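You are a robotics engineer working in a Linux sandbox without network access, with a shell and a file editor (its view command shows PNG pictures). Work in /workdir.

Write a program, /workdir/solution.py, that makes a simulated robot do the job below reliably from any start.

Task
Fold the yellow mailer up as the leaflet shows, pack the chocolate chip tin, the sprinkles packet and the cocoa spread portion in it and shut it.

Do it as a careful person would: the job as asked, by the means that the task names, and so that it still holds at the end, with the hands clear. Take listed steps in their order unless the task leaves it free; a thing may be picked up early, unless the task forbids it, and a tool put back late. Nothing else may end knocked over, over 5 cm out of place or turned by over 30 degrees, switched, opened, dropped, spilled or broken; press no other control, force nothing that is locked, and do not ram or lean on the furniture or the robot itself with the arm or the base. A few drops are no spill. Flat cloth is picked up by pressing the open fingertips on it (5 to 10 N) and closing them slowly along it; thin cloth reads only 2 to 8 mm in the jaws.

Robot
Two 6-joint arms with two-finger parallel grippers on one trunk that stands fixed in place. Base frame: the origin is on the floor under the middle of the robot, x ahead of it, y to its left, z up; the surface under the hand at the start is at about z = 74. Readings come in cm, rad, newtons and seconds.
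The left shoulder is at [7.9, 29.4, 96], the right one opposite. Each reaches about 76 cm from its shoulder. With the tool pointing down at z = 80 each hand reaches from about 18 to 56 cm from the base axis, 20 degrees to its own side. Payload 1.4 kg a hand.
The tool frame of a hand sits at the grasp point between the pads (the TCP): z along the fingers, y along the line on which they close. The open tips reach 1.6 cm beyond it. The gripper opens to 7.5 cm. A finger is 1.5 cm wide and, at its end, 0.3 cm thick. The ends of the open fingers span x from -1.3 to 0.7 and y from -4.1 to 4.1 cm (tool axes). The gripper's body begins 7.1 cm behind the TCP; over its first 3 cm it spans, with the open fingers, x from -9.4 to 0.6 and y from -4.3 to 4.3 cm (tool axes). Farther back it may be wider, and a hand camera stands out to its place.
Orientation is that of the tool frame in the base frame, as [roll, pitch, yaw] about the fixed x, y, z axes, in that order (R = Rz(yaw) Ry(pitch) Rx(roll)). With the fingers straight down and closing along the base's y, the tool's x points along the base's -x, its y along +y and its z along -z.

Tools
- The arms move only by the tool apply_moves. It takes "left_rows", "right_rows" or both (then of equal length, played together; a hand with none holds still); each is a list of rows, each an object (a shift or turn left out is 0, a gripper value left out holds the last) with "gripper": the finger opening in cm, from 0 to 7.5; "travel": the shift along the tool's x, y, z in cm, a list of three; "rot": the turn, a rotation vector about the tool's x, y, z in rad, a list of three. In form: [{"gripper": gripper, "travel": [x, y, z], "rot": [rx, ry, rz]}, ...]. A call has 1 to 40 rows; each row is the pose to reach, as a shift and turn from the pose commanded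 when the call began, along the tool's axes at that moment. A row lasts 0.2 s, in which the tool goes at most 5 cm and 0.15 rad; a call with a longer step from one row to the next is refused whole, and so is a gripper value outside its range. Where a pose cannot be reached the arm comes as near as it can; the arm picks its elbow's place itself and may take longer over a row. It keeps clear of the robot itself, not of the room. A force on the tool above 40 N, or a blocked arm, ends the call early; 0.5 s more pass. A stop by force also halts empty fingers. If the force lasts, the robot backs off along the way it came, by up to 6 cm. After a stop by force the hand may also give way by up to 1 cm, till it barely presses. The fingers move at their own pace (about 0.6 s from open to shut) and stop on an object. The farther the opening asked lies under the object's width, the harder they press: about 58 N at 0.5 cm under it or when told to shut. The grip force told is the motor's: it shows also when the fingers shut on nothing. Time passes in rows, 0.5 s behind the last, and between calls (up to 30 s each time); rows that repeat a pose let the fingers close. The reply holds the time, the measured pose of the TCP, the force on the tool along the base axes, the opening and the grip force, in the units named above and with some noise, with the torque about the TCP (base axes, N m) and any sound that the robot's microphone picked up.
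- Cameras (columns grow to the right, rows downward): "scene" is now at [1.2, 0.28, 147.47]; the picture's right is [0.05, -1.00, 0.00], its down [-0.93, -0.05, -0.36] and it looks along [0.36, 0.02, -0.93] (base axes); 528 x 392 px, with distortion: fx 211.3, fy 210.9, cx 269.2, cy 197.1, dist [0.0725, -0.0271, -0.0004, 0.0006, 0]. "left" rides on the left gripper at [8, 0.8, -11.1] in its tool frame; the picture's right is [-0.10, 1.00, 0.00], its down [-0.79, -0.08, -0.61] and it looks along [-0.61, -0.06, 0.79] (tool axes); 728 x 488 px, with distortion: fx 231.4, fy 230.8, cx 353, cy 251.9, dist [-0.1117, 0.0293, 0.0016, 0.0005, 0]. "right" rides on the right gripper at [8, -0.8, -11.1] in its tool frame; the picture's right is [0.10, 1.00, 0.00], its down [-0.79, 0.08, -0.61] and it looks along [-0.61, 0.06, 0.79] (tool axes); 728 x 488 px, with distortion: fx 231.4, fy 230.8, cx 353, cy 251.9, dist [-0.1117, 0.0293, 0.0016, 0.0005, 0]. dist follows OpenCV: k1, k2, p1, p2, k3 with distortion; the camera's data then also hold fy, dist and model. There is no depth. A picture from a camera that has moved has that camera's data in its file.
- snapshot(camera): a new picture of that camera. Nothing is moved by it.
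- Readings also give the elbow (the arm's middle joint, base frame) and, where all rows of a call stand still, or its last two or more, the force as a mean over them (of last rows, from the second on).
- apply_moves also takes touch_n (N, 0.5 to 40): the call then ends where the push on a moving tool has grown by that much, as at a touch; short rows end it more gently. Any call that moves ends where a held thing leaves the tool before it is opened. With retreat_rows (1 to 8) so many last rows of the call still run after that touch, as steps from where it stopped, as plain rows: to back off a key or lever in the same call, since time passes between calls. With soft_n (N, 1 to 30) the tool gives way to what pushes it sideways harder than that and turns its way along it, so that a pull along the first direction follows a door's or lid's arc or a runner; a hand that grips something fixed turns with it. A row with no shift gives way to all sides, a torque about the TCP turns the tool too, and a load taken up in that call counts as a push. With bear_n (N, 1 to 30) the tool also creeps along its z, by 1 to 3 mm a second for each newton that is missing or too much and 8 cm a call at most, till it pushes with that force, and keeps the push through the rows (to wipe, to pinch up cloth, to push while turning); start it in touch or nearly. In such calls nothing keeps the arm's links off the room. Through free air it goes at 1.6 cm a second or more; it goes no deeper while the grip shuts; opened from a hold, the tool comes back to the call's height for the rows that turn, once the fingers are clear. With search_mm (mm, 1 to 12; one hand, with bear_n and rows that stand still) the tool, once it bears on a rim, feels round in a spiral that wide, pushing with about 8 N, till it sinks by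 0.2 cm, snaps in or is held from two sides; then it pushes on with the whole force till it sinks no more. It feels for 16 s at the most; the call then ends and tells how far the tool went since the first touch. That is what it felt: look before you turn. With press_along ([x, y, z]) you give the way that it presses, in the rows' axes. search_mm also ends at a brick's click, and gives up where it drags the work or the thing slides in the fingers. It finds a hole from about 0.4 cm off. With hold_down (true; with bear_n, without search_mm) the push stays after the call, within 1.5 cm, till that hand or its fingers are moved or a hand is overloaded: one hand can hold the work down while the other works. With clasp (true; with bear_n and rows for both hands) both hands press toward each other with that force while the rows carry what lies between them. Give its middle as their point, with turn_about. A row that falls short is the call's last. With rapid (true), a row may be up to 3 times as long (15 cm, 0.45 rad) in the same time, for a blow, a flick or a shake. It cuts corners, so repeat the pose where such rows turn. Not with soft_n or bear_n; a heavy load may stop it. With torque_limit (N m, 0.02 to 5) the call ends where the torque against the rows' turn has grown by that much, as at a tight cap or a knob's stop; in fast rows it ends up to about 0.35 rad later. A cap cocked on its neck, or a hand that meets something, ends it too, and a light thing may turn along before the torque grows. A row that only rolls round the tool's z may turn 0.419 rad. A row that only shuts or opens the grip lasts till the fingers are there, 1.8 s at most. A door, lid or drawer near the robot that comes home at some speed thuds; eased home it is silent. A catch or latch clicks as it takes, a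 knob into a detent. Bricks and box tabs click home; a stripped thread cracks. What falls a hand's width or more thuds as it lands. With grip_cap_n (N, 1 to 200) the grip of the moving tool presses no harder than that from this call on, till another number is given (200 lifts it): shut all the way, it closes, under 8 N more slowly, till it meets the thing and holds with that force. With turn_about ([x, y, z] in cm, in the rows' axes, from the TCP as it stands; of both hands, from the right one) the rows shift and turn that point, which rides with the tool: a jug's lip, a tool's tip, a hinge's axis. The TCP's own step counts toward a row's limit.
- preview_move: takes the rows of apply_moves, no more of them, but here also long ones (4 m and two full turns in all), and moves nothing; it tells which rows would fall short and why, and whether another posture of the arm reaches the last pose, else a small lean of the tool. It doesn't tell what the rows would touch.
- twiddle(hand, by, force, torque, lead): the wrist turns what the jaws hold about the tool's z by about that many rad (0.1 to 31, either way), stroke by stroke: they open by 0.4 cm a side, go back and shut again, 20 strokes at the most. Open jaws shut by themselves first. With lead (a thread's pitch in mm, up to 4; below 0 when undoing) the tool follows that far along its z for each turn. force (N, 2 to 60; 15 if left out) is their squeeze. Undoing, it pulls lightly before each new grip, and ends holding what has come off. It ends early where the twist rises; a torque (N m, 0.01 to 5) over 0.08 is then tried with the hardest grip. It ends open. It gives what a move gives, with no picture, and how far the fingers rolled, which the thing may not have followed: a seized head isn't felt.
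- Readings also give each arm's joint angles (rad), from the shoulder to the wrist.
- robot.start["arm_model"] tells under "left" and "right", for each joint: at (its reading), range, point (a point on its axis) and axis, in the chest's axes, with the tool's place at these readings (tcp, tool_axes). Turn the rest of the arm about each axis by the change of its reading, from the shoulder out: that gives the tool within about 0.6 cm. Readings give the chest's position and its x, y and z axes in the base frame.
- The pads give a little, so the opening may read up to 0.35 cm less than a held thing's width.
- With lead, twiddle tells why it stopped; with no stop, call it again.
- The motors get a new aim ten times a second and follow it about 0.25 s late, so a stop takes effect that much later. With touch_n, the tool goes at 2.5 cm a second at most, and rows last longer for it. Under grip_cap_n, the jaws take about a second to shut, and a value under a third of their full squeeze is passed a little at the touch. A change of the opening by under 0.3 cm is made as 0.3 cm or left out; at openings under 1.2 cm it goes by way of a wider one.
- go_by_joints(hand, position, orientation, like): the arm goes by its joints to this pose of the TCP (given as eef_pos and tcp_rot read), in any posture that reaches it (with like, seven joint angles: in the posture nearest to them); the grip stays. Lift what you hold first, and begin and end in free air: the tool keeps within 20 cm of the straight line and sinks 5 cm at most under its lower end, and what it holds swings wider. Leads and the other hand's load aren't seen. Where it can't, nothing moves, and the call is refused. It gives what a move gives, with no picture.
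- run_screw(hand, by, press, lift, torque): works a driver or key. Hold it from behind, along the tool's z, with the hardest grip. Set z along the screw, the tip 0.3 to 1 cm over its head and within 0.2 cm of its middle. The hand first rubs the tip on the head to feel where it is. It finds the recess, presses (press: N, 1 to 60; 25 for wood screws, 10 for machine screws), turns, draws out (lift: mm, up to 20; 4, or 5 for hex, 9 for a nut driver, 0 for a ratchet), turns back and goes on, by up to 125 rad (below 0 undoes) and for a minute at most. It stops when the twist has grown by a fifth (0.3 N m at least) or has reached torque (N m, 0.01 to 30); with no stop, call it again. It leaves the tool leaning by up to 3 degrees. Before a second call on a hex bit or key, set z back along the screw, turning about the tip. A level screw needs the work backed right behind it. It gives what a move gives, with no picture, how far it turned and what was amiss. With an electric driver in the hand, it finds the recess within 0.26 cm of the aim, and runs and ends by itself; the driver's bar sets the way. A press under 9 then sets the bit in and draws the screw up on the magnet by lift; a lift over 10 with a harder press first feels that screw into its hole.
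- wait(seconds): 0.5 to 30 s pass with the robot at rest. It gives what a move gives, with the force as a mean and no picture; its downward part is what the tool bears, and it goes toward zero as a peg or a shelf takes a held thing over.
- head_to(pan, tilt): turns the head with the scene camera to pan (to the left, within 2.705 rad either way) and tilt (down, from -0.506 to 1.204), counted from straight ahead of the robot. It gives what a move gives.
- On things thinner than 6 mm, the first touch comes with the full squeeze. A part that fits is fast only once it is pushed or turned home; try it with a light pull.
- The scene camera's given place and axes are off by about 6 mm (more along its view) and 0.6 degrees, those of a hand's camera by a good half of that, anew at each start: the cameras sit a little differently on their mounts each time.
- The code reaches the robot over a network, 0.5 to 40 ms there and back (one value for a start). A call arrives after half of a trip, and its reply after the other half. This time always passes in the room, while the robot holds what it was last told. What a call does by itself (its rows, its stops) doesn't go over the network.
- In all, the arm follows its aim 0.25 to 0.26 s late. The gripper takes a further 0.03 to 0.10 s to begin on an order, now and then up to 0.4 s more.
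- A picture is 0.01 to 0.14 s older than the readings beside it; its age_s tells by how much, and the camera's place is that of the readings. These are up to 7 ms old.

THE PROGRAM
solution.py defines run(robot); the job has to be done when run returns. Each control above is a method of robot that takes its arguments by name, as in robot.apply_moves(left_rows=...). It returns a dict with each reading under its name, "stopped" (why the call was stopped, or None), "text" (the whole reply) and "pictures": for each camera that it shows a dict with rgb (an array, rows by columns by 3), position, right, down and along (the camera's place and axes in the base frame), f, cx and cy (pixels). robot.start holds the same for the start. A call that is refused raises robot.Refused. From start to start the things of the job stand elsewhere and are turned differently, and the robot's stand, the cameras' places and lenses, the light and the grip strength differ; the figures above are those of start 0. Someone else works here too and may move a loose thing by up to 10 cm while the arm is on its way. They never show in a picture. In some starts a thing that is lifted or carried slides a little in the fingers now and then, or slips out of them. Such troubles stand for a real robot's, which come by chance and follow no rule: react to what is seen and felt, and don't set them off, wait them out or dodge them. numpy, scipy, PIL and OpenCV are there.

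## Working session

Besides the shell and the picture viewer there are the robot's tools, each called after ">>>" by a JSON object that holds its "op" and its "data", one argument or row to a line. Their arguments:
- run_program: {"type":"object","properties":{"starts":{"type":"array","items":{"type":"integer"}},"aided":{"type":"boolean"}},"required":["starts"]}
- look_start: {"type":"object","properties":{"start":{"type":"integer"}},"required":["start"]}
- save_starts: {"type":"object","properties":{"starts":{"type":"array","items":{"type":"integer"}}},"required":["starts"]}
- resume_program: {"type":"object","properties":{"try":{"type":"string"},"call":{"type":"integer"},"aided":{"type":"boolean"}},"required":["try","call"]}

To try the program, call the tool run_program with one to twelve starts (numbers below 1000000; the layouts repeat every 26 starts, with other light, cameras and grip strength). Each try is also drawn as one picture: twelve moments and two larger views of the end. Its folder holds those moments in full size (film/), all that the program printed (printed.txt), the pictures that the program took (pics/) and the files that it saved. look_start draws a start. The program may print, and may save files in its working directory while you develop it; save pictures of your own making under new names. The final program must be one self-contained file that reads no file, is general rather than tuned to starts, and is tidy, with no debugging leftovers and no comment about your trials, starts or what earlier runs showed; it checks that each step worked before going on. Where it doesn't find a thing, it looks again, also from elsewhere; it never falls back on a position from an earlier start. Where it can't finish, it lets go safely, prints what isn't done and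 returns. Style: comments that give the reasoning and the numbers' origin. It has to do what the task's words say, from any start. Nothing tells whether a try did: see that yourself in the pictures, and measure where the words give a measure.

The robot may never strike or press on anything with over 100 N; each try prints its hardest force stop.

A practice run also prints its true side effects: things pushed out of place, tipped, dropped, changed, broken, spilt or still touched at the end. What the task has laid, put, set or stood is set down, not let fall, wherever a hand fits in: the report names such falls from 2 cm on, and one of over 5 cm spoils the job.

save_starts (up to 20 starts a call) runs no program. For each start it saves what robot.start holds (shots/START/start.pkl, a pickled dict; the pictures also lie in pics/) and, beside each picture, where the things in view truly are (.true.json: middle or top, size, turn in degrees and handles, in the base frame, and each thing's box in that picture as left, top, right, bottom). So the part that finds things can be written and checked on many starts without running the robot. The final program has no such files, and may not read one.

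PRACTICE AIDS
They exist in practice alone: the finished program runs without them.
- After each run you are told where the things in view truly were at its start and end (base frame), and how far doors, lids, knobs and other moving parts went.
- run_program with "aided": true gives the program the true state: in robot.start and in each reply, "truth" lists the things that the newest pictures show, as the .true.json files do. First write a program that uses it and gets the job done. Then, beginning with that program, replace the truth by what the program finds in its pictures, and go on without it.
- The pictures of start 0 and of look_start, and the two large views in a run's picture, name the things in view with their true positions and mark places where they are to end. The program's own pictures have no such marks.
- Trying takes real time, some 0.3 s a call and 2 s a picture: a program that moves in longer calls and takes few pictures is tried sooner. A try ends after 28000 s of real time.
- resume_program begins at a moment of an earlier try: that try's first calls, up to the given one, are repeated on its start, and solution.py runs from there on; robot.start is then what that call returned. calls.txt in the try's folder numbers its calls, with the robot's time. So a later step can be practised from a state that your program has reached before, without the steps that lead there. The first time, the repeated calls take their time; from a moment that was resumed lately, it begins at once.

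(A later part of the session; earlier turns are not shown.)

```bash
cd /workdir && cat src/b_vision.py src/c_motion.py
```

```text
# ---------------------------------------------------------------- pictures
class View:
    """A picture with its lens and the best guess of the camera's pose."""

    def __init__(self, camera, picture, joints=None):
        self.camera, self.joints, self.rgb = camera, joints, picture['rgb']
        self.told = (np.array(picture['position'], float),
                     np.array([picture['right'], picture['down'], picture['along']]).T)
        self.eye, self.axes = self.told
        self.focal = vec(picture['f'], picture.get('fy', picture['f']))
        self.middle = vec(picture['cx'], picture['cy'])
        self.dist = np.array(picture.get('dist', [0] * 5), float)
        self.size = self.rgb.shape[1::-1]
        smooth = cv2.GaussianBlur(self.rgb.astype(np.float32), (0, 0), 0.7)
        red, green, blue = smooth.transpose(2, 0, 1)
        self.light = smooth.max(2)
        # The card reads 0.6 to 0.9 in any light, the wooden top 0.15 to 0.35, grey things 0.
        self.yellow = (np.minimum(red, 1.15 * green) - blue) / (red + 10)

    def project(self, points):
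        local = (np.asarray(points, float) - self.eye) @ self.axes
        xy = local[..., :2] / np.maximum(local[..., 2:], 0.05)
        x, y = xy[..., 0], xy[..., 1]
        k1, k2, p1, p2, k3 = self.dist
        r = np.minimum(x * x + y * y, 4.5)      # the lens model holds only inside the picture
        radial = 1 + k1 * r + k2 * r * r + k3 * r ** 3
        bent = np.stack([x * radial + 2 * p1 * x * y + p2 * (r + 2 * x * x),
                         y * radial + p1 * (r + 2 * y * y) + 2 * p2 * x * y], -1)
        return bent * self.focal + self.middle

    def sees(self, points, border=2):
        pixels = self.project(points)
        ahead = (points - self.eye) @ self.axes[:, 2] > 3
        return ahead & ((pixels >= border) & (pixels < np.array(self.size) - border)).all(-1)

    @staticmethod
    def read(image, pixels):
        return map_coordinates(image, [pixels[..., 1], pixels[..., 0]], order=1, cval=0.0)

    def from_above(self, image, xs, ys, z=TABLE):
        """The picture laid out on a level plane, rows along x; and where it is in view."""
        grid = np.stack(np.meshgrid(xs, ys, [z], indexing='ij'), -1)[:, :, 0]
        pixels = self.project(grid).astype(np.float32)
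        return cv2.remap(image, pixels[..., 0], pixels[..., 1], cv2.INTER_LINEAR), self.sees(grid)


def sample_edges():
    """Points every 0.5 cm along the panels' edges, as (panel, point, direction)."""
    owners, points, ways = [], [], []
    for i, (name, panel) in enumerate(PANELS.items()):
        for corner, side in zip(panel.corners, panel.sides):
            length = np.linalg.norm(side)
            if length < 1:
                continue
            for t in np.linspace(0.3, length - 0.3, int(2 * length)) / length:
                point = corner + t * side
                if name == 'front' and abs(point[0]) < 1.5 and point[1] < -11:
                    continue        # the thumb notch
                owners.append(i)
                points.append(point)
                ways.append(side / length)
    return np.array(owners), np.array(points), np.array(ways)


EDGE_OWNER, EDGE_POINT, EDGE_WAY = sample_edges()
MOVES = np.array([[hinge in lineage(name) for hinge in HINGES] for name in PANELS])
DARK = 75       # brightness under which a pixel is taken for a gripper, which may hide anything


class Tracker:
    """One Kalman filter over the mailer's pose, its crease angles, and the errors of the cameras
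    and arms. Fitting the mailer's edges in a hand picture thus also tells where that hand truly is.
    """
    POSE, ANGLES, HEAD = slice(0, 6), slice(6, 22), slice(22, 28)
    SIZE = 76
    # Links give way under load, in rad per N m (fitted to pictures of a pressing hand).
    FLEX = vec(0.65, 0.65, 0.65, 5.7, 5.7, 5.7) / 1000
    MIDDLE = vec(40, 0, TABLE)

    def __init__(self, start):
        self.kin = {hand: Kinematics(start, hand) for hand in HANDS}
        self.x, spread = np.zeros(self.SIZE), np.zeros(self.SIZE)
        self.x[2] = TABLE + CARD / 2
        spread[self.POSE], spread[self.ANGLES] = [3, 3, 0.03, 0.002, 0.002, 0.1], 0.002
        spread[self.HEAD] = [0.6, 0.6, 1.0] + [0.01] * 3
        self.parts, self.lens, self.last_joints = {}, {}, {}
        for hand, first in zip(HANDS, (28, 52)):
            # Joint zeros, the arm's foot, the camera's mount, and the rest, which varies with posture.
            part = {key: slice(first + 6 * i, first + 6 * i + 6)
                    for i, key in enumerate(('joints', 'foot', 'mount', 'local'))}
            spread[part['joints']] = np.radians([1, 1, 1.5, 2.5, 2, 2.5])
            spread[part['foot']] = [0.8] * 3 + [0.01] * 3
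            spread[part['mount']] = [0.3] * 3 + [0.006] * 3
            spread[part['local']] = [0.15] * 3 + [0.005] * 3
            self.parts[hand] = part
            p = np.array(start[hand + '_eef_pos'])
            rot = Rotation.from_euler('xyz', start[hand + '_tcp_rot']).as_matrix()
            eye, axes = View(hand, start['pictures'][hand]).told
            self.lens[hand] = ((eye - p) @ rot, rot.T @ axes)
        self.spread = spread
        self.cov = np.diag(spread ** 2)
        # The fingertips are known to be only some millimetres off over the table.
        for hand, side in zip(HANDS, (1, -1)):
            kin = self.kin[hand]
            q, _ = kin.solve(vec(42, 10 * side, 80), np.diag([-1.0, 1, -1]))
            self.update(self.tool(hand, q)[2][:3], kin.pose(q)[0] - self.tool(hand, q)[0], 0.4)

    def update(self, jac, error, sigma):
        gain = self.cov @ jac.T @ np.linalg.inv(jac @ self.cov @ jac.T + sigma ** 2 * np.eye(len(jac)))
        self.x = self.x + gain @ error
        self.cov = self.cov - gain @ jac @ self.cov

    def assume(self, index, value, sigma):
        self.x[index] = value
        self.cov[index, :] = self.cov[:, index] = 0
        self.cov[index, index] = sigma ** 2

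    def expect_pose(self, centre, yaw, shift, swing):
        for index, value, sigma in ((0, centre[0], shift), (1, centre[1], shift),
                                    (5, np.radians(yaw), np.radians(swing))):
            self.assume(index, value, sigma)

    def expect_angle(self, name, angle, sigma):
        self.assume(6 + HINGES.index(name), np.radians(angle), np.radians(sigma))

    def loosen(self, shift, swing, bend=0.0):
        """The mailer has been touched and may have moved by about this much."""
        self.cov[[0, 1, 5], [0, 1, 5]] += vec(shift, shift, np.radians(swing)) ** 2
        self.cov[range(6, 22), range(6, 22)] += np.radians(bend) ** 2

    def doubt(self, name):
        index = 6 + HINGES.index(name)
        return np.degrees(np.sqrt(self.cov[index, index]))

    def mailer(self):
        x = self.x
        return Mailer(x[:3].copy(), rotv(vec(x[3], x[4], 0)) @ rotv(vec(0, 0, x[5])),
                      dict(zip(HINGES, np.degrees(x[self.ANGLES]))))

    def sag(self, hand, q, force):
        """How far the links bend under the gripper's weight (10 N) and its push on the world."""
        p, rot, points, axes = self.kin[hand].chain(q)
        moments = np.cross(p - 8 * rot[:, 2] - points, -10 * EZ) - np.cross(p - points, force)
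        return self.FLEX * (moments * axes).sum(1) / 100

    def tool(self, hand, q, force=np.zeros(3)):
        """The true TCP and tool axes at these readings, and how they shift and turn with the state."""
        part = self.parts[hand]
        foot, local = self.x[part['foot']], self.x[part['local']]
        p, rot, jac = self.kin[hand].jacobian(q + self.x[part['joints']] + self.sag(hand, q, force))
        twist = np.zeros((6, self.SIZE))
        twist[:, part['joints']] = jac
        twist[:, part['foot']] = twist[:, part['local']] = np.eye(6)
        twist[:3, part['foot'].start + 3:part['foot'].stop] = np.cross(np.eye(3), p - self.MIDDLE).T
        return (p + foot[:3] + np.cross(foot[3:], p - self.MIDDLE) + local[:3],
                rotv(foot[3:] + local[3:]) @ rot, twist)

    def joints_for(self, hand, p, rot, force=np.zeros(3)):
        """The readings at which the tool truly has this pose, and the room to the joints' limits."""
        part = self.parts[hand]
        foot, local = self.x[part['foot']], self.x[part['local']]
        q, room = self.kin[hand].solve(p - foot[:3] - np.cross(foot[3:], p - self.MIDDLE) - local[:3],
                                       rotv(-foot[3:] - local[3:]) @ rot)
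        return q - self.x[part['joints']] - self.sag(hand, q, force), room

    def place(self, view):
        """Give a view its best pose; returns how that shifts and turns with the state."""
        if view.camera == 'scene':
            eye, axes = view.told
            error, twist = self.x[self.HEAD], np.zeros((6, self.SIZE))
            view.eye, view.axes = eye + axes @ error[:3], axes @ rotv(error[3:])
            twist[:, self.HEAD] = np.kron(np.eye(2), axes)
            return twist
        p, rot, twist = self.tool(view.camera, *view.joints)
        (eye, axes), mount = self.lens[view.camera], self.parts[view.camera]['mount']
        view.eye = p + rot @ (eye + self.x[mount][:3])
        view.axes = rot @ rotv(self.x[mount][3:]) @ axes
        twist[:3] += np.cross(twist[3:].T, view.eye - p).T
        twist[:, mount] = np.kron(np.eye(2), rot)
        return twist

    def new_posture(self, hand, q):
        """The posture's own error is forgotten over about a radian of joint travel."""
        keep = np.exp(-np.linalg.norm(q - self.last_joints.get(hand, q)))
        self.last_joints[hand], part = q, self.parts[hand]['local']
        self.x[part] *= keep
        self.cov[part, :] *= keep
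        self.cov[:, part] *= keep
        self.cov[part, part] += np.diag((1 - keep ** 2) * self.spread[part] ** 2)

    def find_fingertips(self, view, opening):
        """The fingertips ride with the camera, so their place in the picture shows its mount."""
        hand, found = view.camera, 0
        for side in (1, -1):
            twist = self.place(view)
            p, rot, tool_twist = self.tool(hand, *view.joints)
            tip = p + rot @ vec(0.6, side * (opening / 2 + 0.2), 1.6)
            pixel = view.project(tip)
            x, y = np.round(pixel).astype(int) - 18
            patch = cv2.resize(view.light[y:y + 36, x:x + 36], None, fx=4, fy=4)
            bright, dark = np.median(patch[:16]), np.percentile(patch[100:], 10)
            _, labels = cv2.connectedComponents((patch < (bright + dark) / 2).astype(np.uint8))
            rows, columns = np.nonzero(labels == np.bincount(labels[-1])[1:].argmax() + 1
                                       if labels[-1].any() else labels < 0)
            if bright < dark + 70 or not len(rows) or not 8 < rows.min() < 120:
                continue
            if np.ptp(columns[rows < rows.min() + 16]) > 44:
                continue        # something dark lies right behind the tip
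            seen = vec(columns[rows < rows.min() + 8].mean() + 0.5, rows.min()) / 4 - 0.5 + (x, y)
            slope = (view.project(tip + 0.01 * np.eye(3)) - pixel).T / 0.01
            motion = (tool_twist[:3] + np.cross(tool_twist[3:].T, tip - p).T
                      - twist[:3] - np.cross(twist[3:].T, tip - view.eye).T)
            self.update(slope @ motion, seen - pixel, 0.7)
            found += 1
        return found == 2

    def edge_errors(self, view, mailer, cov, widest):
        """How far the picture's card edges lie from the model's, in pixels across the edge."""
        twist = self.place(view)
        rots = np.array([mailer.frames[name][1] for name in PANELS])[EDGE_OWNER]
        origins = np.array([mailer.frames[name][0] for name in PANELS])[EDGE_OWNER]
        points = origins + np.einsum('nij,nj->ni', rots, EDGE_POINT)
        keep = np.nonzero(view.sees(points))[0]
        points, rots, owner = points[keep], rots[keep], EDGE_OWNER[keep]
        ways = np.einsum('nij,nj->ni', rots, EDGE_WAY[keep])
        across = unit(np.cross(ways, points - view.eye))
        across *= np.sign((across * np.cross(ways, rots[:, :, 2])).sum(1))[:, None]
        pixel_size = np.linalg.norm(points - view.eye, axis=1) / view.focal[0]
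        step = across * pixel_size[:, None]
        inside, _ = mailer.trace(view.eye, points - 1.5 * step)
        outside = np.maximum(mailer.trace(view.eye, points + 1.5 * step)[0],
                             mailer.trace(view.eye, points + 4 * step)[0])
        keep = (inside == owner) & (outside < 0)
        points, rots, owner, ways, step, pixel_size = (
            a[keep] for a in (points, rots, owner, ways, step, pixel_size))

        pixels = view.project(points)
        slope = np.stack([view.project(points + 0.01 * e) - pixels for e in np.eye(3)], -1) / 0.01
        along = np.einsum('nij,nj->ni', slope, ways)
        normal = unit(along[:, ::-1] * [-1, 1])
        normal *= np.sign(np.einsum('ni,nij,nj->n', normal, slope, step))[:, None]
        pull = np.einsum('ni,nij->nj', normal, slope)
        jac = -np.c_[pull, np.cross(points - view.eye, pull)] @ twist
        jac[:, self.POSE] = np.c_[pull, np.cross(points - mailer.centre, pull)]
        for i, name in enumerate(HINGES):
            panel = PANELS[name]
            lever = np.cross(points - mailer.on(name, panel.crease), pull)
            jac[:, 6 + i] = MOVES[owner, i] * (lever @ (mailer.frames[name][1] @ panel.axis))

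        reach = np.clip(2.5 * np.sqrt(((jac @ cov) * jac).sum(1)) + 2, 3, widest)
        offsets = np.arange(-widest - 2, widest + 2.1, 0.5)
        line = pixels[:, None] + offsets[:, None] * normal[:, None]
        yellow, light = view.read(view.yellow, line), view.read(view.light, line)
        drop = yellow[:, :-4] - yellow[:, 4:]
        lit = light[:, 8:] > DARK
        drop = drop[:, 2:-2] * (lit & (yellow[:, :-8] > 0.45) & (yellow[:, 8:] < 0.5))
        offsets = offsets[4:-4]
        score = drop * np.exp(-(offsets / reach[:, None]) ** 2) * (abs(offsets) <= reach[:, None])
        best, each = np.clip(score.argmax(1), 1, len(offsets) - 2), np.arange(len(points))
        before, peak, after = (drop[each, best + k] for k in (-1, 0, 1))
        error = offsets[best] + 0.5 * np.clip(
            0.5 * (before - after) / np.minimum(before - 2 * peak + after, -1e-6), -1, 1)
        error -= CARD / 2 * abs((pull * rots[:, :, 2]).sum(1))
        good = (peak > 0.1) & (score.max(1) > 0)
        # Half a pixel of noise and half a millimetre of model error.
        sigma = np.hypot(0.5, 0.05 / pixel_size)
        return jac[good], error[good], sigma[good], reach[good], owner[good]

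    def fit(self, views):
        """Fit the state to the card's edges, searching ever closer to them."""
        prior, knowledge, cov = self.x.copy(), np.linalg.inv(self.cov), self.cov
        for share, widest in ((1, 36), (0.4, 24), (0.15, 16), (0.05, 10), (0.01, 6), (0, 4), (0, 4)):
            mailer = self.mailer()
            found = [self.edge_errors(view, mailer, share * self.cov + cov * (share < 1), widest)
< truncated lines 277-289 >
...int((abs(error - jac @ step) < 2 * scale).sum())


def card_evidence(view):
    """+1 where the picture is yellow, -1 where it is something else, 0 where it is dark."""
    return np.clip((view.yellow - 0.45) * 10, -1.0 * (view.light > DARK), 1)


def search_flat_blank(view):
    """Centre, yaw and match (1: all yellow) of the flat blank, by trying every place and turn."""
    cell = 0.5
    xs, ys = np.arange(-10, 115, cell), np.arange(-75, 75, cell)
    evidence, seen = view.from_above(card_evidence(view).astype(np.float32), xs, ys)
    evidence, half, best = evidence * seen, int(30 / cell), (-1, None, None)
    for yaw in range(-180, 180, 4):
        shape = np.zeros((2 * half + 1, 2 * half + 1), np.float32)
        for panel in PANELS.values():
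            corners = (panel.corners @ turn(EZ, yaw).T)[:, 1::-1] / cell + half
            cv2.fillConvexPoly(shape, np.round(corners * 16).astype(np.int32), 1, shift=4)
        match = cv2.matchTemplate(evidence, shape, cv2.TM_CCORR) / shape.sum()
        i, j = np.unravel_index(match.argmax(), match.shape)
        if match[i, j] > best[0]:
            best = (match[i, j], vec(xs[i + half], ys[j + half]), yaw)
    return best


def find_table_edge(view):
    """The near edge as (x at y = 0, slope): the line where dim floor gives way to bright wood."""
    xs, ys = np.arange(15, 52, 0.2), np.arange(-40, 40.1, 1.0)
    colour, seen = view.from_above(view.rgb.astype(np.float32), xs, ys)
    light, warm = colour.max(2), colour[..., 0] - colour[..., 2]
    rise = np.clip(light[6:] - light[:-6], 0, 120) * (warm[6:] > 12) * (warm[6:] < 110) * seen[:-6]
    rise = cv2.blur(rise.astype(np.float32), (1, 3))
    best = (0, None, None)
    for slope in np.arange(-0.15, 0.151, 0.005):
        rows = np.arange(len(rise))[:, None] + slope * ys / 0.2
        score = map_coordinates(rise, [rows, np.indices(rows.shape)[1]], order=1).mean(1)
        if score.max() > best[0]:
            best = (score.max(), xs[score.argmax() + 3], slope)
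    return best[1:] if best[0] > 20 else None


# ---------------------------------------------------------------- moving
TIP = vec(0.1, 0, 1.6)      # the end of the shut fingers, in tool axes
OPEN, SHUT = 7.5, 0.0
SIDE = {'left': 1, 'right': -1}
OTHER = {'left': 'right', 'right': 'left'}


def hand_balls(opening):
    """The hand as balls (x, y, z, radius) in tool axes, measured in the cameras' pictures."""
    finger = [(0.1, 0.15, 1.2, 0.5), (-0.3, 0.25, 0.3, 0.8), (-0.6, 0.4, -0.9, 1.1),
              (-0.7, 0.6, -2.5, 1.2), (-2.7, 0.6, -2.5, 1.1), (-0.7, 1, -4.5, 1.3),
              (-3.2, 1, -4.5, 1.3), (-5.6, 1, -4.7, 1.3)]
    half = max(2.7, opening / 2 + 0.9)
    return np.array([(x, side * (opening / 2 + y), z, r) for x, y, z, r in finger for side in (1, -1)]
                    + [(x, y, -7.5, 1.8) for x in (-0.9, -4.4, -7.8) for y in (-half, 0, half)]
                    + [(-4.4, 0, z, 3) for z in (-11, -14, -17)]
                    + [(2, 0, -12.3, 0.8), (5, 0, -12.3, 0.8), (9, 0, -12.3, 2.1)])


def tool_axes(camera, tilt=0.0, toward=0.0):
    """Fingers leaning `tilt` off straight down, pointing to the heading `toward`, with the camera
    as near as may be to the heading `camera`."""
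    z = sind(tilt) * heading(toward) - cosd(tilt) * EZ
    x = unit(heading(camera) - z * (heading(camera) @ z))
    return np.array([x, np.cross(z, x), z]).T


class Aim:
    """A true pose of the tool, given by where one of its points is, and its push on the world."""

    def __init__(self, place, axes, point=TIP, force=(0, 0, 0)):
        self.p, self.axes, self.force = place - axes @ point, axes, np.array(force, float)

    @property
    def tip(self):
        return self.p + self.axes @ TIP

    def shifted(self, by, force=(0, 0, 0)):
        return Aim(self.tip + by, self.axes, force=force)

    def pushing(self, force):
        return self.shifted(0, force)

    def toward(self, other, t):
        return Aim(self.tip + t * (other.tip - self.tip),
                   self.axes @ rotv(t * logr(self.axes.T @ other.axes)),
                   force=self.force + t * (other.force - self.force))


def stand_by_aim(hand):
    """Up and aside, out of the head camera's view of the work."""
    return Aim(vec(33, 38 * SIDE[hand], 95), tool_axes(180))


class Arms:
    """Moves the hands to true poses. The joints are springs with friction, so each command lies
    beyond its aim by the friction's lag and by the stretch that gives the wanted push."""
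    STIFFNESS = vec(80, 80, 80, 10, 10, 10)     # N m per rad, from pressing on the table
    LAG = np.radians([0.3, 0.85, 0.6, 0.5, 0.5, 0.42])      # of a joint behind its last motion

    def __init__(self, robot, tracker):
        self.robot, self.tracker, self.reply = robot, tracker, robot.start
        self.command, self.aim, self.way, self.bias, self.goal = {}, {}, {}, {}, {}
        for hand in HANDS:
            self.way[hand] = np.zeros(6)
            self.start_afresh(hand)

    def joints(self, hand):
        return np.array(self.reply[hand + '_joint angles'])[Kinematics.JOINTS]

    def opening(self, hand):
        return self.reply[hand + '_width']

    def actual(self, hand):
        force = self.aim[hand].force if hand in self.aim else np.zeros(3)
        p, rot, _ = self.tracker.tool(hand, self.joints(hand), force)
        return Aim(p, rot, np.zeros(3))

    def start_afresh(self, hand):
        """After a call that ended early, the command is about where the arm is."""
        self.goal[hand], self.bias[hand] = self.joints(hand), np.zeros(6)
        self.command[hand] = self.tracker.kin[hand].pose(self.goal[hand] + self.LAG * self.way[hand])
        self.aim[hand] = self.actual(hand)

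    def room(self, hand, aims):
        """The least room to the joints' limits over these aims, in rad."""
        return min(self.tracker.joints_for(hand, aim.p, aim.axes)[1] for aim in aims)

    def balls(self, hand, q, opening):
        """The hand, the wrist's two motors and the forearm as balls in the base frame."""
        kin, balls = self.tracker.kin[hand], hand_balls(opening)
        p, rot, _ = self.tracker.tool(hand, q)
        _, _, points, axes = kin.chain(q)
        wrist = p + rot @ kin.wrist_in_tool
        back = axes[4] * np.sign((points[3] - wrist) @ axes[4])
        arm = [wrist + 3 * back, wrist + 6.5 * back] + [
            points[3] + t * (points[2] - points[3]) for t in np.arange(0, 0.8, 0.15)]
        return np.r_[p + balls[:, :3] @ rot.T, arm], np.r_[balls[:, 3], [3.3] * len(arm)]

    def clearance(self, hand, q, opening, mailer, other=None):
        """The gap to the mailer, the other arm, the things on the table (none is over 2.5 cm high)
        and the plate that the arms stand on (it reaches to x = 16.3 and z = 86)."""
        points, radii = self.balls(hand, q, opening)
        other = OTHER[hand], self.goal[OTHER[hand]] if other is None else other
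        theirs, their_radii = self.balls(*other, self.opening(other[0]))
        gaps = (mailer.distance(points), points[:, 2] - TABLE - 1,
                np.hypot(np.maximum(points[:, 0] - 16.3, 0), np.maximum(points[:, 2] - 86, 0)),
                (np.linalg.norm(points[:, None] - theirs, axis=-1) - their_radii).min(1))
        return (np.min(gaps, 0) - radii).min()

    def command_for(self, hand, aim):
        kin = self.tracker.kin[hand]
        q, room = self.tracker.joints_for(hand, aim.p, aim.axes, aim.force)
        if room < -0.02:
            raise Failed(f'the {hand} hand cannot reach {aim.tip.round()}')
        self.way[hand] = np.clip(self.way[hand] + (q - self.goal[hand]) / np.radians(0.3), -1, 1)
        self.goal[hand] = q
        _, rot, jac = kin.jacobian(q)
        torque = (jac[:3].T @ aim.force + jac[3:].T @ np.cross(rot @ TIP, aim.force)) / 100
        q = q + torque / self.STIFFNESS + self.LAG * self.way[hand] + self.bias[hand]
        return kin.pose(np.clip(q, kin.limits[:, 0] + 0.01, kin.limits[:, 1] - 0.01))

    def move(self, paths, step=1.5, rest=2, grip=None, **options):
        """Play paths ({hand: aim or list of aims}, lists of one length) at `step` cm a row.
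        `grip` gives a hand's opening: one for the whole path, or one for each aim."""
        paths = {hand: path if isinstance(path, list) else [path] for hand, path in paths.items()}
        rows, counts = {hand: [] for hand in paths}, []
        for aims in zip(*paths.values()):
            count = max(max(np.linalg.norm(aim.tip - self.aim[hand].tip) / step,
                            np.linalg.norm(logr(self.aim[hand].axes.T @ aim.axes)) / 0.11,
                            np.linalg.norm(aim.force - self.aim[hand].force) / 4, 1)
                        for hand, aim in zip(paths, aims))
            count = math.ceil(count - 1e-6)
            counts.append(count)
            for hand, aim in zip(paths, aims):
                rows[hand] += [self.command_for(hand, self.aim[hand].toward(aim, (i + 1) / count))
                               for i in range(count)]
                self.aim[hand] = aim
        for hand in rows:
            rows[hand] += rows[hand][-1:] * rest
        jaws = {hand: np.interp(np.arange(len(rows[hand])) + 1, np.cumsum(counts),
                                np.broadcast_to(opening, len(counts)))
                for hand, opening in (grip or {}).items()}
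        self.play(rows, jaws, options)

    def play(self, rows, jaws, options):
        """Send commanded poses, split so that no row and no call is too long."""
        fine, source, last = {hand: [] for hand in rows}, [], dict(self.command)
        for index, poses in enumerate(zip(*rows.values())):
            steps = {hand: (p - last[hand][0], logr(last[hand][1].T @ rot))
                     for hand, (p, rot) in zip(rows, poses)}
            count = max(int(max(np.linalg.norm(d) / 4.8, np.linalg.norm(w) / 0.145)) + 1
                        for d, w in steps.values())
            source += [index] * count
            for hand, (d, w) in steps.items():
                p, rot = last[hand]
                fine[hand] += [(p + d * t, rot @ rotv(w * t)) for t in np.arange(1, count + 1) / count]
                last[hand] = fine[hand][-1]
        total, done = len(next(iter(fine.values()))), 0
        while done < total:
            # A call's turn is a rotation vector, which must stay short of half a turn.
            count = min(40, total - done)
            while any(np.linalg.norm(logr(self.command[hand][1].T @ rot)) > 2.5
                      for hand in fine for _, rot in fine[hand][done:done + count]):
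                count -= 1
            call = {}
            for hand in fine:
                p0, rot0 = self.command[hand]
                call[hand + '_rows'] = [
                    {'travel': ((p - p0) @ rot0).tolist(), 'rot': logr(rot0.T @ rot).tolist(),
                     **({'gripper': float(jaws[hand][index])} if hand in jaws else {})}
                    for (p, rot), index in zip(fine[hand][done:done + count], source[done:])]
                self.command[hand] = fine[hand][done + count - 1]
            self.reply, done = self.robot.apply_moves(**call, **options), done + count
            text = self.reply['text']
            if self.reply['stopped'] or 'out of reach' in text or 'would meet' in text:
                for hand in fine:
                    self.start_afresh(hand)
                raise Failed(self.reply['stopped'] or 'an arm fell short of its path')

    def settle(self, hand, within=0.15):
        """Nudge the joints until the fingertips are this near their aim (in free air)."""
        aim = self.aim[hand]
        for _ in range(4):
            if np.linalg.norm(self.actual(hand).tip - aim.tip) < within:
                break
            self.goal[hand] = self.tracker.joints_for(hand, aim.p, aim.axes, aim.force)[0]
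            error = self.goal[hand] - self.joints(hand)
            off = abs(error) > np.radians([0.08, 0.08, 0.08, 0.25, 0.25, 0.5])
            onward = off & (error * self.way[hand] > 0.9 * abs(error))
            self.bias[hand] = np.clip(self.bias[hand] + 0.7 * error * onward, -0.02, 0.02)
            self.way[hand] = np.where(off, np.sign(error), self.way[hand])
            self.move({hand: aim}, rest=1)

    def route(self, hand, aim, opening, mailer):
        """Joint angles on the way to an aim: straight if that is clear, else over or around."""
        def joints(pose):
            q, room = self.tracker.joints_for(hand, pose.p, pose.axes)
            return q if room > -0.02 else None

        start, end = self.goal[hand], joints(aim)
        if end is None:
            raise Failed(f'the {hand} hand cannot reach {aim.tip.round()}')
        here, aside = self.aim[hand], stand_by_aim(hand)
        middle = Aim(*self.tracker.tool(hand, (start + end) / 2)[:2], np.zeros(3))
        detours = [[]]
        for by in (5, 10, 15):
            for way in (EZ, vec(0, 0.8 * SIDE[hand], 0.6), vec(-0.7, 0, 0.7)):
                out, back = here.shifted(by * way), aim.shifted(by * way)
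                detours += [[middle.shifted(by * way)], [out, back], [out, aside, back]]
        enough = min([2.5] + [self.clearance(hand, q, opening, mailer) - 0.3 for q in (start, end)])
        best = (-np.inf, None)
        for detour in detours:
            knots = [start] + [q for q in map(joints, detour) if q is not None] + [end]
            path = [a + (b - a) * t for a, b in zip(knots, knots[1:]) for t in np.linspace(
                0, 1, math.ceil((abs(b - a) / vec(6, 8, 8, 10, 9, 9)).max() * 88) + 2)[1:]]
            gap = min(self.clearance(hand, q, opening, mailer) for q in path)
            if gap > best[0]:
                best = (gap, path)
            if gap >= enough:
                break
        return best[1]

    def swing(self, targets, grip=None):
        """Go to far aims along lines of the joints, which no joint limit can block."""
        mailer, grip = self.tracker.mailer(), grip or {}
        paths = {hand: self.route(hand, aim, max(self.opening(hand), grip.get(hand, 0)), mailer)
                 for hand, aim in targets.items()}
        count = max(map(len, paths.values()))
        for hand, path in paths.items():
            self.bias[hand] *= 0.5
            paths[hand] = ([Aim(*self.tracker.tool(hand, q)[:2], np.zeros(3)) for q in path[:-1]]
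                           + [targets[hand]] * (count - len(path) + 1))
        self.move(paths, step=4.5, grip=grip)

    def set_grip(self, hand, opening, **options):
        self.move({hand: self.aim[hand]}, rest=3, grip={hand: opening}, **options)

    def view(self, camera):
        picture = self.robot.snapshot(camera=camera)['pictures'][camera]
        if camera == 'scene':
            view = View(camera, picture)
        else:
            view = View(camera, picture, (self.joints(camera), self.aim[camera].force))
            self.tracker.new_posture(camera, self.joints(camera))
        self.tracker.place(view)
        return view
```

```bash
cd /workdir && cat src/e_job.py
```

```text
# ---------------------------------------------------------------- the job
BALANCE = vec(0, 5, 0)      # about the flat blank's centre of mass
SURFACE = CARD / 2


def pad(side, opening, up=0.0):
    """A point on one finger's pad, this far up from its tip, in tool axes."""
    return vec(0.1, side * opening / 2, 1.6 - up)


def astride_wall(mailer, u, axes):
    """Poses over the front wall as it stands by itself, and down it, a finger on each side."""
    return [Aim(mailer.on('front', vec(u, v, 0)), axes) for v in (-14, -12, -8.3)]


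class Job:
    def __init__(self, robot):
        self.robot, self.tracker = robot, Tracker(robot.start)
        self.arms = Arms(robot, self.tracker)
        self.edge = None

    @property
    def mailer(self):
        return self.tracker.mailer()

    def look(self, *cameras):
        views = [self.arms.view(camera) for camera in cameras]
        self.tracker.fit(views)
        return views

    def stand_by(self, *hands):
        self.arms.swing({hand: stand_by_aim(hand) for hand in hands})

    def find_blank(self):
        self.stand_by(*HANDS)
        view = self.arms.view('scene')
        match, centre, yaw = search_flat_blank(view)
        self.tracker.expect_pose(centre, yaw, 1.5, 3)
        self.tracker.fit([view])
        return view

    def calibrate(self):
        self.find_blank()
        for hand, side in SIDE.items():
            for aim in (Aim(vec(40, 12 * side, 88), tool_axes(180)),
                        Aim(vec(44, 8 * side, 81), tool_axes(90 * side, 35, -45 * side))):
                self.arms.swing({hand: aim}, grip={hand: OPEN})
                view = self.arms.view(hand)
                self.tracker.find_fingertips(view, self.arms.opening(hand))
                self.tracker.fit([view])
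            self.stand_by(hand)
        self.edge = find_table_edge(self.look('scene')[0])[0]

    # ------------------------------------------------------------ sliding the blank
    def plan_slide(self, mailer, centre, yaw):
        """Two fingertip tracks that slide the blank as far toward a pose as the arms allow."""
        spots = np.array([(u, v, 0) for u in range(-20, 21, 2) for v in range(-10, 27, 2)], float)
        spots = spots[np.any([(spots @ panel.normals.T <= panel.offsets - 1.2).all(1)
                              for panel in PANELS.values()], 0)] + SURFACE * EZ
        swing, begin = wrap(yaw - mailer.yaw), mailer.at(*BALANCE)
        shift = mailer.moved(centre, yaw).at(*BALANCE) - begin
        axes = {hand: tool_axes(180, 35, -45 * SIDE[hand]) for hand in HANDS}
        for share in (1, 0.7, 0.5, 0.35, 0.25, 0.15):
            if abs(swing) * share > 70:
                continue
            tracks = np.stack([begin + t * shift + (spots - BALANCE) @ turn(EZ, mailer.yaw + t * swing).T
                               for t in np.linspace(0, share, 9)], 1)
            # The leaning hand's camera stands 14 cm nearer the robot than its fingertips.
            on_table = tracks[..., 0].min(1) > max(self.edge + 2.5, 33)
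            usable = {hand: np.array([ok and self.arms.room(hand, [Aim(p, axes[hand]) for p in track[::4]]) > 0.15
                                      for ok, track in zip(on_table, tracks)]) for hand in HANDS}
            # A wide pair has the leverage to turn the card against the table's friction.
            apart = tracks[:, None] - tracks[None]
            lever = np.minimum(np.linalg.norm(apart[:, :, 0], axis=-1), 26)
            room = np.minimum(apart[..., 1].min(2), 22)
            off = np.linalg.norm((spots[:, None] + spots[None]) / 2 - BALANCE, axis=-1)
            score = np.where(np.outer(usable['left'], usable['right']) & (lever > 18) & (room > 14),
                             lever + room - 0.2 * off, 0)
            if score.any():
                pair = np.unravel_index(score.argmax(), score.shape)
                return {hand: (tracks[i], axes[hand]) for hand, i in zip(HANDS, pair)}
        raise Failed('the blank is out of reach')

    def slide(self, centre, yaw):
        """Press two shut fingertips on the card and move them with it: they grip it better than
        the table does. Each leads by half its push, to overcome the table's friction."""
        plan, press = self.plan_slide(self.mailer, centre, yaw), 6.0
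        self.arms.swing({hand: Aim(track[0] + 4 * EZ, axes) for hand, (track, axes) in plan.items()},
                        grip=dict.fromkeys(HANDS, SHUT))
        paths = {}
        for hand, (track, axes) in plan.items():
            way = unit(np.gradient(track, axis=0))
            lead, track = 0.5 * way, np.r_[track[:1], track[1:] + 0.5 * way[1:]]
            paths[hand] = ([Aim(track[0] + 0.5 * EZ, axes), Aim(track[0], axes, force=-press * EZ)]
                           + [Aim(p, axes, force=press * (d - EZ)) for p, d in zip(track[1:], lead[1:])]
                           + [Aim(track[-1], axes, force=-press * EZ), Aim(track[-1], axes),
                              Aim(track[-1] + 3 * EZ, axes)])
        self.arms.move(paths, rest=0)

    def bring_blank(self, centre, yaw, within=(1.0, 3.0), twist=5):
        """Slide the flat blank to a pose, turning it near the table's edge, away from the leaflet."""
        for _ in range(10):
            mailer = self.mailer
            swing = wrap(yaw - mailer.yaw)
            if (abs(mailer.centre[:2] - centre[:2]) < within).all() and abs(swing) < twist:
                return
            hub = vec(max(self.edge + 12, 41), centre[1], 0)
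            if abs(swing) > 25:
                far = np.linalg.norm((mailer.at(*BALANCE) - hub)[:2]) > 8
                step = mailer.yaw + (0 if far else swing - 10 * np.sign(swing))
                self.slide(hub - turn(EZ, step) @ BALANCE, step)
            else:
                self.slide(centre, yaw)
            self.find_blank()
        raise Failed('the blank would not slide into place')

    # ------------------------------------------------------------ carrying
    def wall_grip(self, hand, mailer, u, flip, slant=0):
        """The pose that holds the standing front wall from above. Where an upright hand cannot
        reach, it leans and bends the wall with it. None if it cannot reach at all."""
        for lean in (0, 5, -5, 10, -10, 15, -15, 20, -20):
            bent = mailer.bent({'front': 90 + lean})
            along, down, _ = bent.frames['front'][1].T
            aim = Aim(bent.on('front', vec(u, -8.3, 0)),
                      np.array([flip * along, np.cross(down, flip * along), down]).T @ turn(EY, -slant))
            if self.arms.room(hand, [aim] + astride_wall(mailer, u, aim.axes)) > 0.1:
                return aim
        return None

    def take_wall(self, hand, u, flip, slant=0):
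        grip = self.wall_grip(hand, self.mailer, u, flip, slant)
        self.arms.swing({hand: astride_wall(self.mailer, u, grip.axes)[0]}, grip={hand: 5.0})
        self.look(hand)
        grip = self.wall_grip(hand, self.mailer, u, flip, slant) or grip
        self.arms.move({hand: astride_wall(self.mailer, u, grip.axes)[1:]}, rest=1)
        self.arms.move({hand: grip}, rest=3, grip={hand: SHUT})

    def leave_wall(self, hand, u):
        path = astride_wall(self.mailer, u, self.arms.aim[hand].axes)[::-1]
        self.arms.move({hand: path[0]}, rest=2, grip={hand: 5.0})
        self.arms.move({hand: path[1:]}, step=2.5, rest=1)

    def carry(self, centre, yaw, sense):
        """Take the blank by its front wall to a pose, turning in this sense, with as many new
        grips as the wrist needs."""
        hand = 'left'
        for _ in range(5):
            mailer = self.mailer
            swing = (sense * (yaw - mailer.yaw) + 40) % 360 - 40
            swing *= sense
            begin = mailer.at(*BALANCE)
            shift = mailer.moved(centre, yaw).at(*BALANCE) - begin
            if abs(swing) < 3 and np.linalg.norm(mailer.centre[:2] - centre[:2]) < 0.7:
                return
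            poses = [mailer.moved(begin + t * shift - turn(EZ, mailer.yaw + t * swing) @ BALANCE,
                                  mailer.yaw + t * swing) for t in np.linspace(0, 1, 19)]
            options = []
            for u in (0, -5, 5):
                for flip in (1, -1):
                    path = [self.wall_grip(hand, pose, u, flip) for pose in poses] + [None]
                    options.append((path.index(None), u, flip))
            count, u, flip = max(options, key=lambda option: option[0])
            if count < 2:
                raise Failed('the front wall is out of reach')
            self.take_wall(hand, u, flip)
            path = [self.wall_grip(hand, pose, u, flip) for pose in poses[:count]]
            path = [aim for aim in path if aim]
            self.arms.move({hand: [aim.shifted(0.6 * EZ) for aim in path] + path[-1:]}, rest=1)
            self.arms.settle(hand)
            self.tracker.expect_pose(poses[count - 1].centre, poses[count - 1].yaw, 0.7, 2)
            self.leave_wall(hand, u)
            self.look(hand, 'scene')
        raise Failed('the blank could not be carried into place')

    # ------------------------------------------------------------ folding
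    def hold_down(self, hand, u, v, press=12.0):
        """Pin the card with one fingertip, the hand leaning out of the other one's way. The jaws
        stay a little open, because shut tips catch the card between them."""
        axes = tool_axes(180, 48, -75 * SIDE[hand])
        aim = Aim(self.mailer.at(u, v, SURFACE), axes, pad(-np.sign(axes[2, 1]), 0.7))
        self.arms.swing({hand: aim.shifted(4 * EZ)}, grip={hand: 0.7})
        self.arms.move({hand: [aim.shifted(0.5 * EZ), aim.pushing(-press * EZ)]}, step=1)

    def let_go(self, hand, up=5.0):
        aim = self.arms.aim[hand]
        self.arms.move({hand: [aim.pushing((0, 0, 0)), aim.shifted(up * EZ)]}, rest=0)

    def fork(self, point, ahead, tilt, up=0.0, force=(0, 0, 0)):
        """The open right hand, pointing `ahead`, with its near finger's pad at a point."""
        axes = tool_axes(ahead - 90, tilt, ahead)
        return Aim(point, axes, pad(-np.sign(axes[:, 1] @ heading(ahead)), OPEN, up), force)

    def fork_under(self, edge, ahead):
        """Bring the near fingertip down just outside an edge that overhangs the table. The hand
        leans 20 degrees, which is all that the robot's plate allows at the nearest table."""
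        back = -0.5 * heading(ahead)
        self.arms.swing({'right': self.fork(edge(self.mailer) + 7 * EZ, ahead, 20, 1.2)},
                        grip={'right': OPEN})
        self.look('right')
        point = edge(self.mailer) + back
        self.arms.move({'right': [self.fork(point + z * EZ, ahead, 20, 1.2) for z in (2, 0)]}, step=1)
        self.arms.settle('right')
        self.look('right')

    def fold_front(self):
        """Card springs back by almost half, so the wall is bent to 141 degrees, where its ears
        meet the side walls, and held there for 10 s; it then rests nearly upright."""
        u, ahead = 5, self.mailer.yaw + 90
        self.hold_down('left', -2.5, 2.2, 15)
        self.fork_under(lambda mailer: mailer.on('front', vec(u, -11.5, 0)), ahead)
        mailer = self.mailer

        def at(angle, radius, tilt, up):
            bent = mailer.bent({'front': angle})
            # A fresh crease takes 2 N; pressing toward the crease keeps the edge on the pad.
            force = vec(0, 2.5 * (angle < 60), np.interp(angle, [0, 20, 60], [0, 2, 1]))
            return self.fork(bent.on('front', vec(u, -5.6 - radius, 0)), ahead, tilt, up,
                             bent.frames['front'][1] @ force)

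        self.arms.move({'right': [at(angle, 5.5, 20, 1.2) for angle in (0, 8, 16, 28, 40, 55)]
                        + [at(70, 4.8, 25, 0.3)] + [at(a, 4.6, 30, 0) for a in (90, 110, 130, 145, 156)]},
                       step=1)
        self.robot.wait(seconds=10)
        back = [at(angle, 4.6, 30, 0).pushing((0, 0, 0)) for angle in (115, 90, 68)]
        self.arms.move({'right': back + [back[-1].shifted(7 * EZ)]}, rest=0)
        self.let_go('left', 9)
        self.tracker.expect_angle('front', 83, 8)
        self.tracker.loosen(0.3, 1)

    def fold_back(self):
        """The lid and the back wall are lifted as one by the flap's end. The near fingertip slides
        down to the wall once the lid leans away far enough to pass under the far finger."""
        u, ahead = 2, self.mailer.yaw - 90
        self.hold_down('left', 18.5, 1.5, 13)
        self.fork_under(lambda mailer: mailer.on('flap', vec(u, 28.08, 0)), ahead)
        mailer = self.mailer

        def at(angle, v, tilt, up=0.0):
            # The lid's and the flap's creases bend a little, but do not break.
            bent = mailer.bent({'back': angle, 'flap': min(0.2 * angle, 4) * (v > 24),
                                'lid': min(0.7 * angle, 13) * np.clip((v - 11.6) / 10, 0, 1)})
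            panel = 'flap' if v > 22.57 else 'lid' if v > 11.6 else 'back'
            return self.fork(bent.on(panel, vec(u, v, 0)), ahead, tilt, up)

        self.arms.move({'right': [at(a, 27.4, 20 + a / 3, 1.2) for a in (0, 2, 4, 8, 12, 18, 24, 32, 40, 50, 60)]
                        + [at(75, 26, 48), at(90, 25.5, 56), at(105, 25, 62), at(118, 24.5, 65),
                           at(125, 20, 65), at(132, 14, 60), at(138, 10.5, 52), at(147, 10.5, 48), at(159, 10.5, 45)]},
                       step=1.2)
        self.robot.wait(seconds=10)
        back = at(120, 10.5, 45)
        self.arms.move({'right': [back, back.shifted(4 * EZ - 14 * heading(ahead))]}, step=2, rest=0)
        self.let_go('left', 9)
        self.tracker.expect_angle('back', 84, 8)
        self.tracker.expect_angle('lid', 1, 3)
        self.tracker.loosen(0.3, 1)

    def hold_wall(self, hand):
        """Grip the front wall near this hand's end, the camera outward."""
        self.take_wall(hand, -5 * SIDE[hand], -SIDE[hand], 20)

    def fold_ear(self, hand, ear, most=150, hold=3):
        """Sweep the shut fingertips round the ear's crease. They point at its outer face, and the
        hand stays out from under the lid's wing."""
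        s, mailer = -SIDE[hand], self.mailer
        name, front = (ear, s), ear == 'front ear'

        def at(angle, u=13.0, off=0.0):
            camera, tilt, toward, gap = (np.interp(angle, [0, 60, 150], values) for values in (
                ([180] * 3, [40, 40, 32], [45, 75, 80], [0.4, 0.4, 0.5]) if front else
                ([125, 112, 108], [45, 50, 50], [85, 75, 60], [1.0, 0.5, 0.3])))
            place = mailer.bent({name: angle}).on(name, vec(s * u, -8.8 if front else 8.8, -gap - off))
            ahead = mailer.yaw + 90
            return Aim(place, tool_axes(ahead + s * camera, tilt, ahead + s * toward))

        now = mailer.angles[name]
        self.arms.swing({hand: at(now, 18, 1)}, grip={hand: SHUT})
        self.arms.move({hand: [at(now, 13, 1)] + [at(a) for a in np.linspace(now, most, 12)]}, step=1)
        self.robot.wait(seconds=hold)
        self.arms.move({hand: [at(a) for a in (130, 110, 90, 70)] + [at(70, 13, 5)]}, rest=0)
        self.tracker.expect_angle(name, 82, 10)

    def straighten_back(self, hand):
        """A crease stays anywhere within about 10 degrees of its rest. If the back wall leans away,
        its ears stand too high for the rim, so the far finger draws the lid forward by a wing."""
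        s, mailer = -SIDE[hand], self.mailer
        ahead = mailer.yaw + 90
        axes = tool_axes(ahead + 100 * s, 55, ahead + 70 * s)
        far = pad(np.sign(axes[:, 1] @ heading(ahead)), OPEN)

        def at(angle, u, point=TIP):
            return Aim(mailer.bent({'back': angle}).on(('wing', s), vec(s * u, 18.5, 0)), axes, point)

        now = mailer.angles['back']
        self.arms.swing({hand: at(now, 17.5)}, grip={hand: OPEN})
        self.arms.move({hand: [at(now, 12), at(now, 11.5, far), at(102, 11.5, far)]}, rest=10)
        self.arms.move({hand: [at(82, 12), at(82, 17.5)]}, rest=0)
        self.tracker.expect_angle('back', 81, 5)
```

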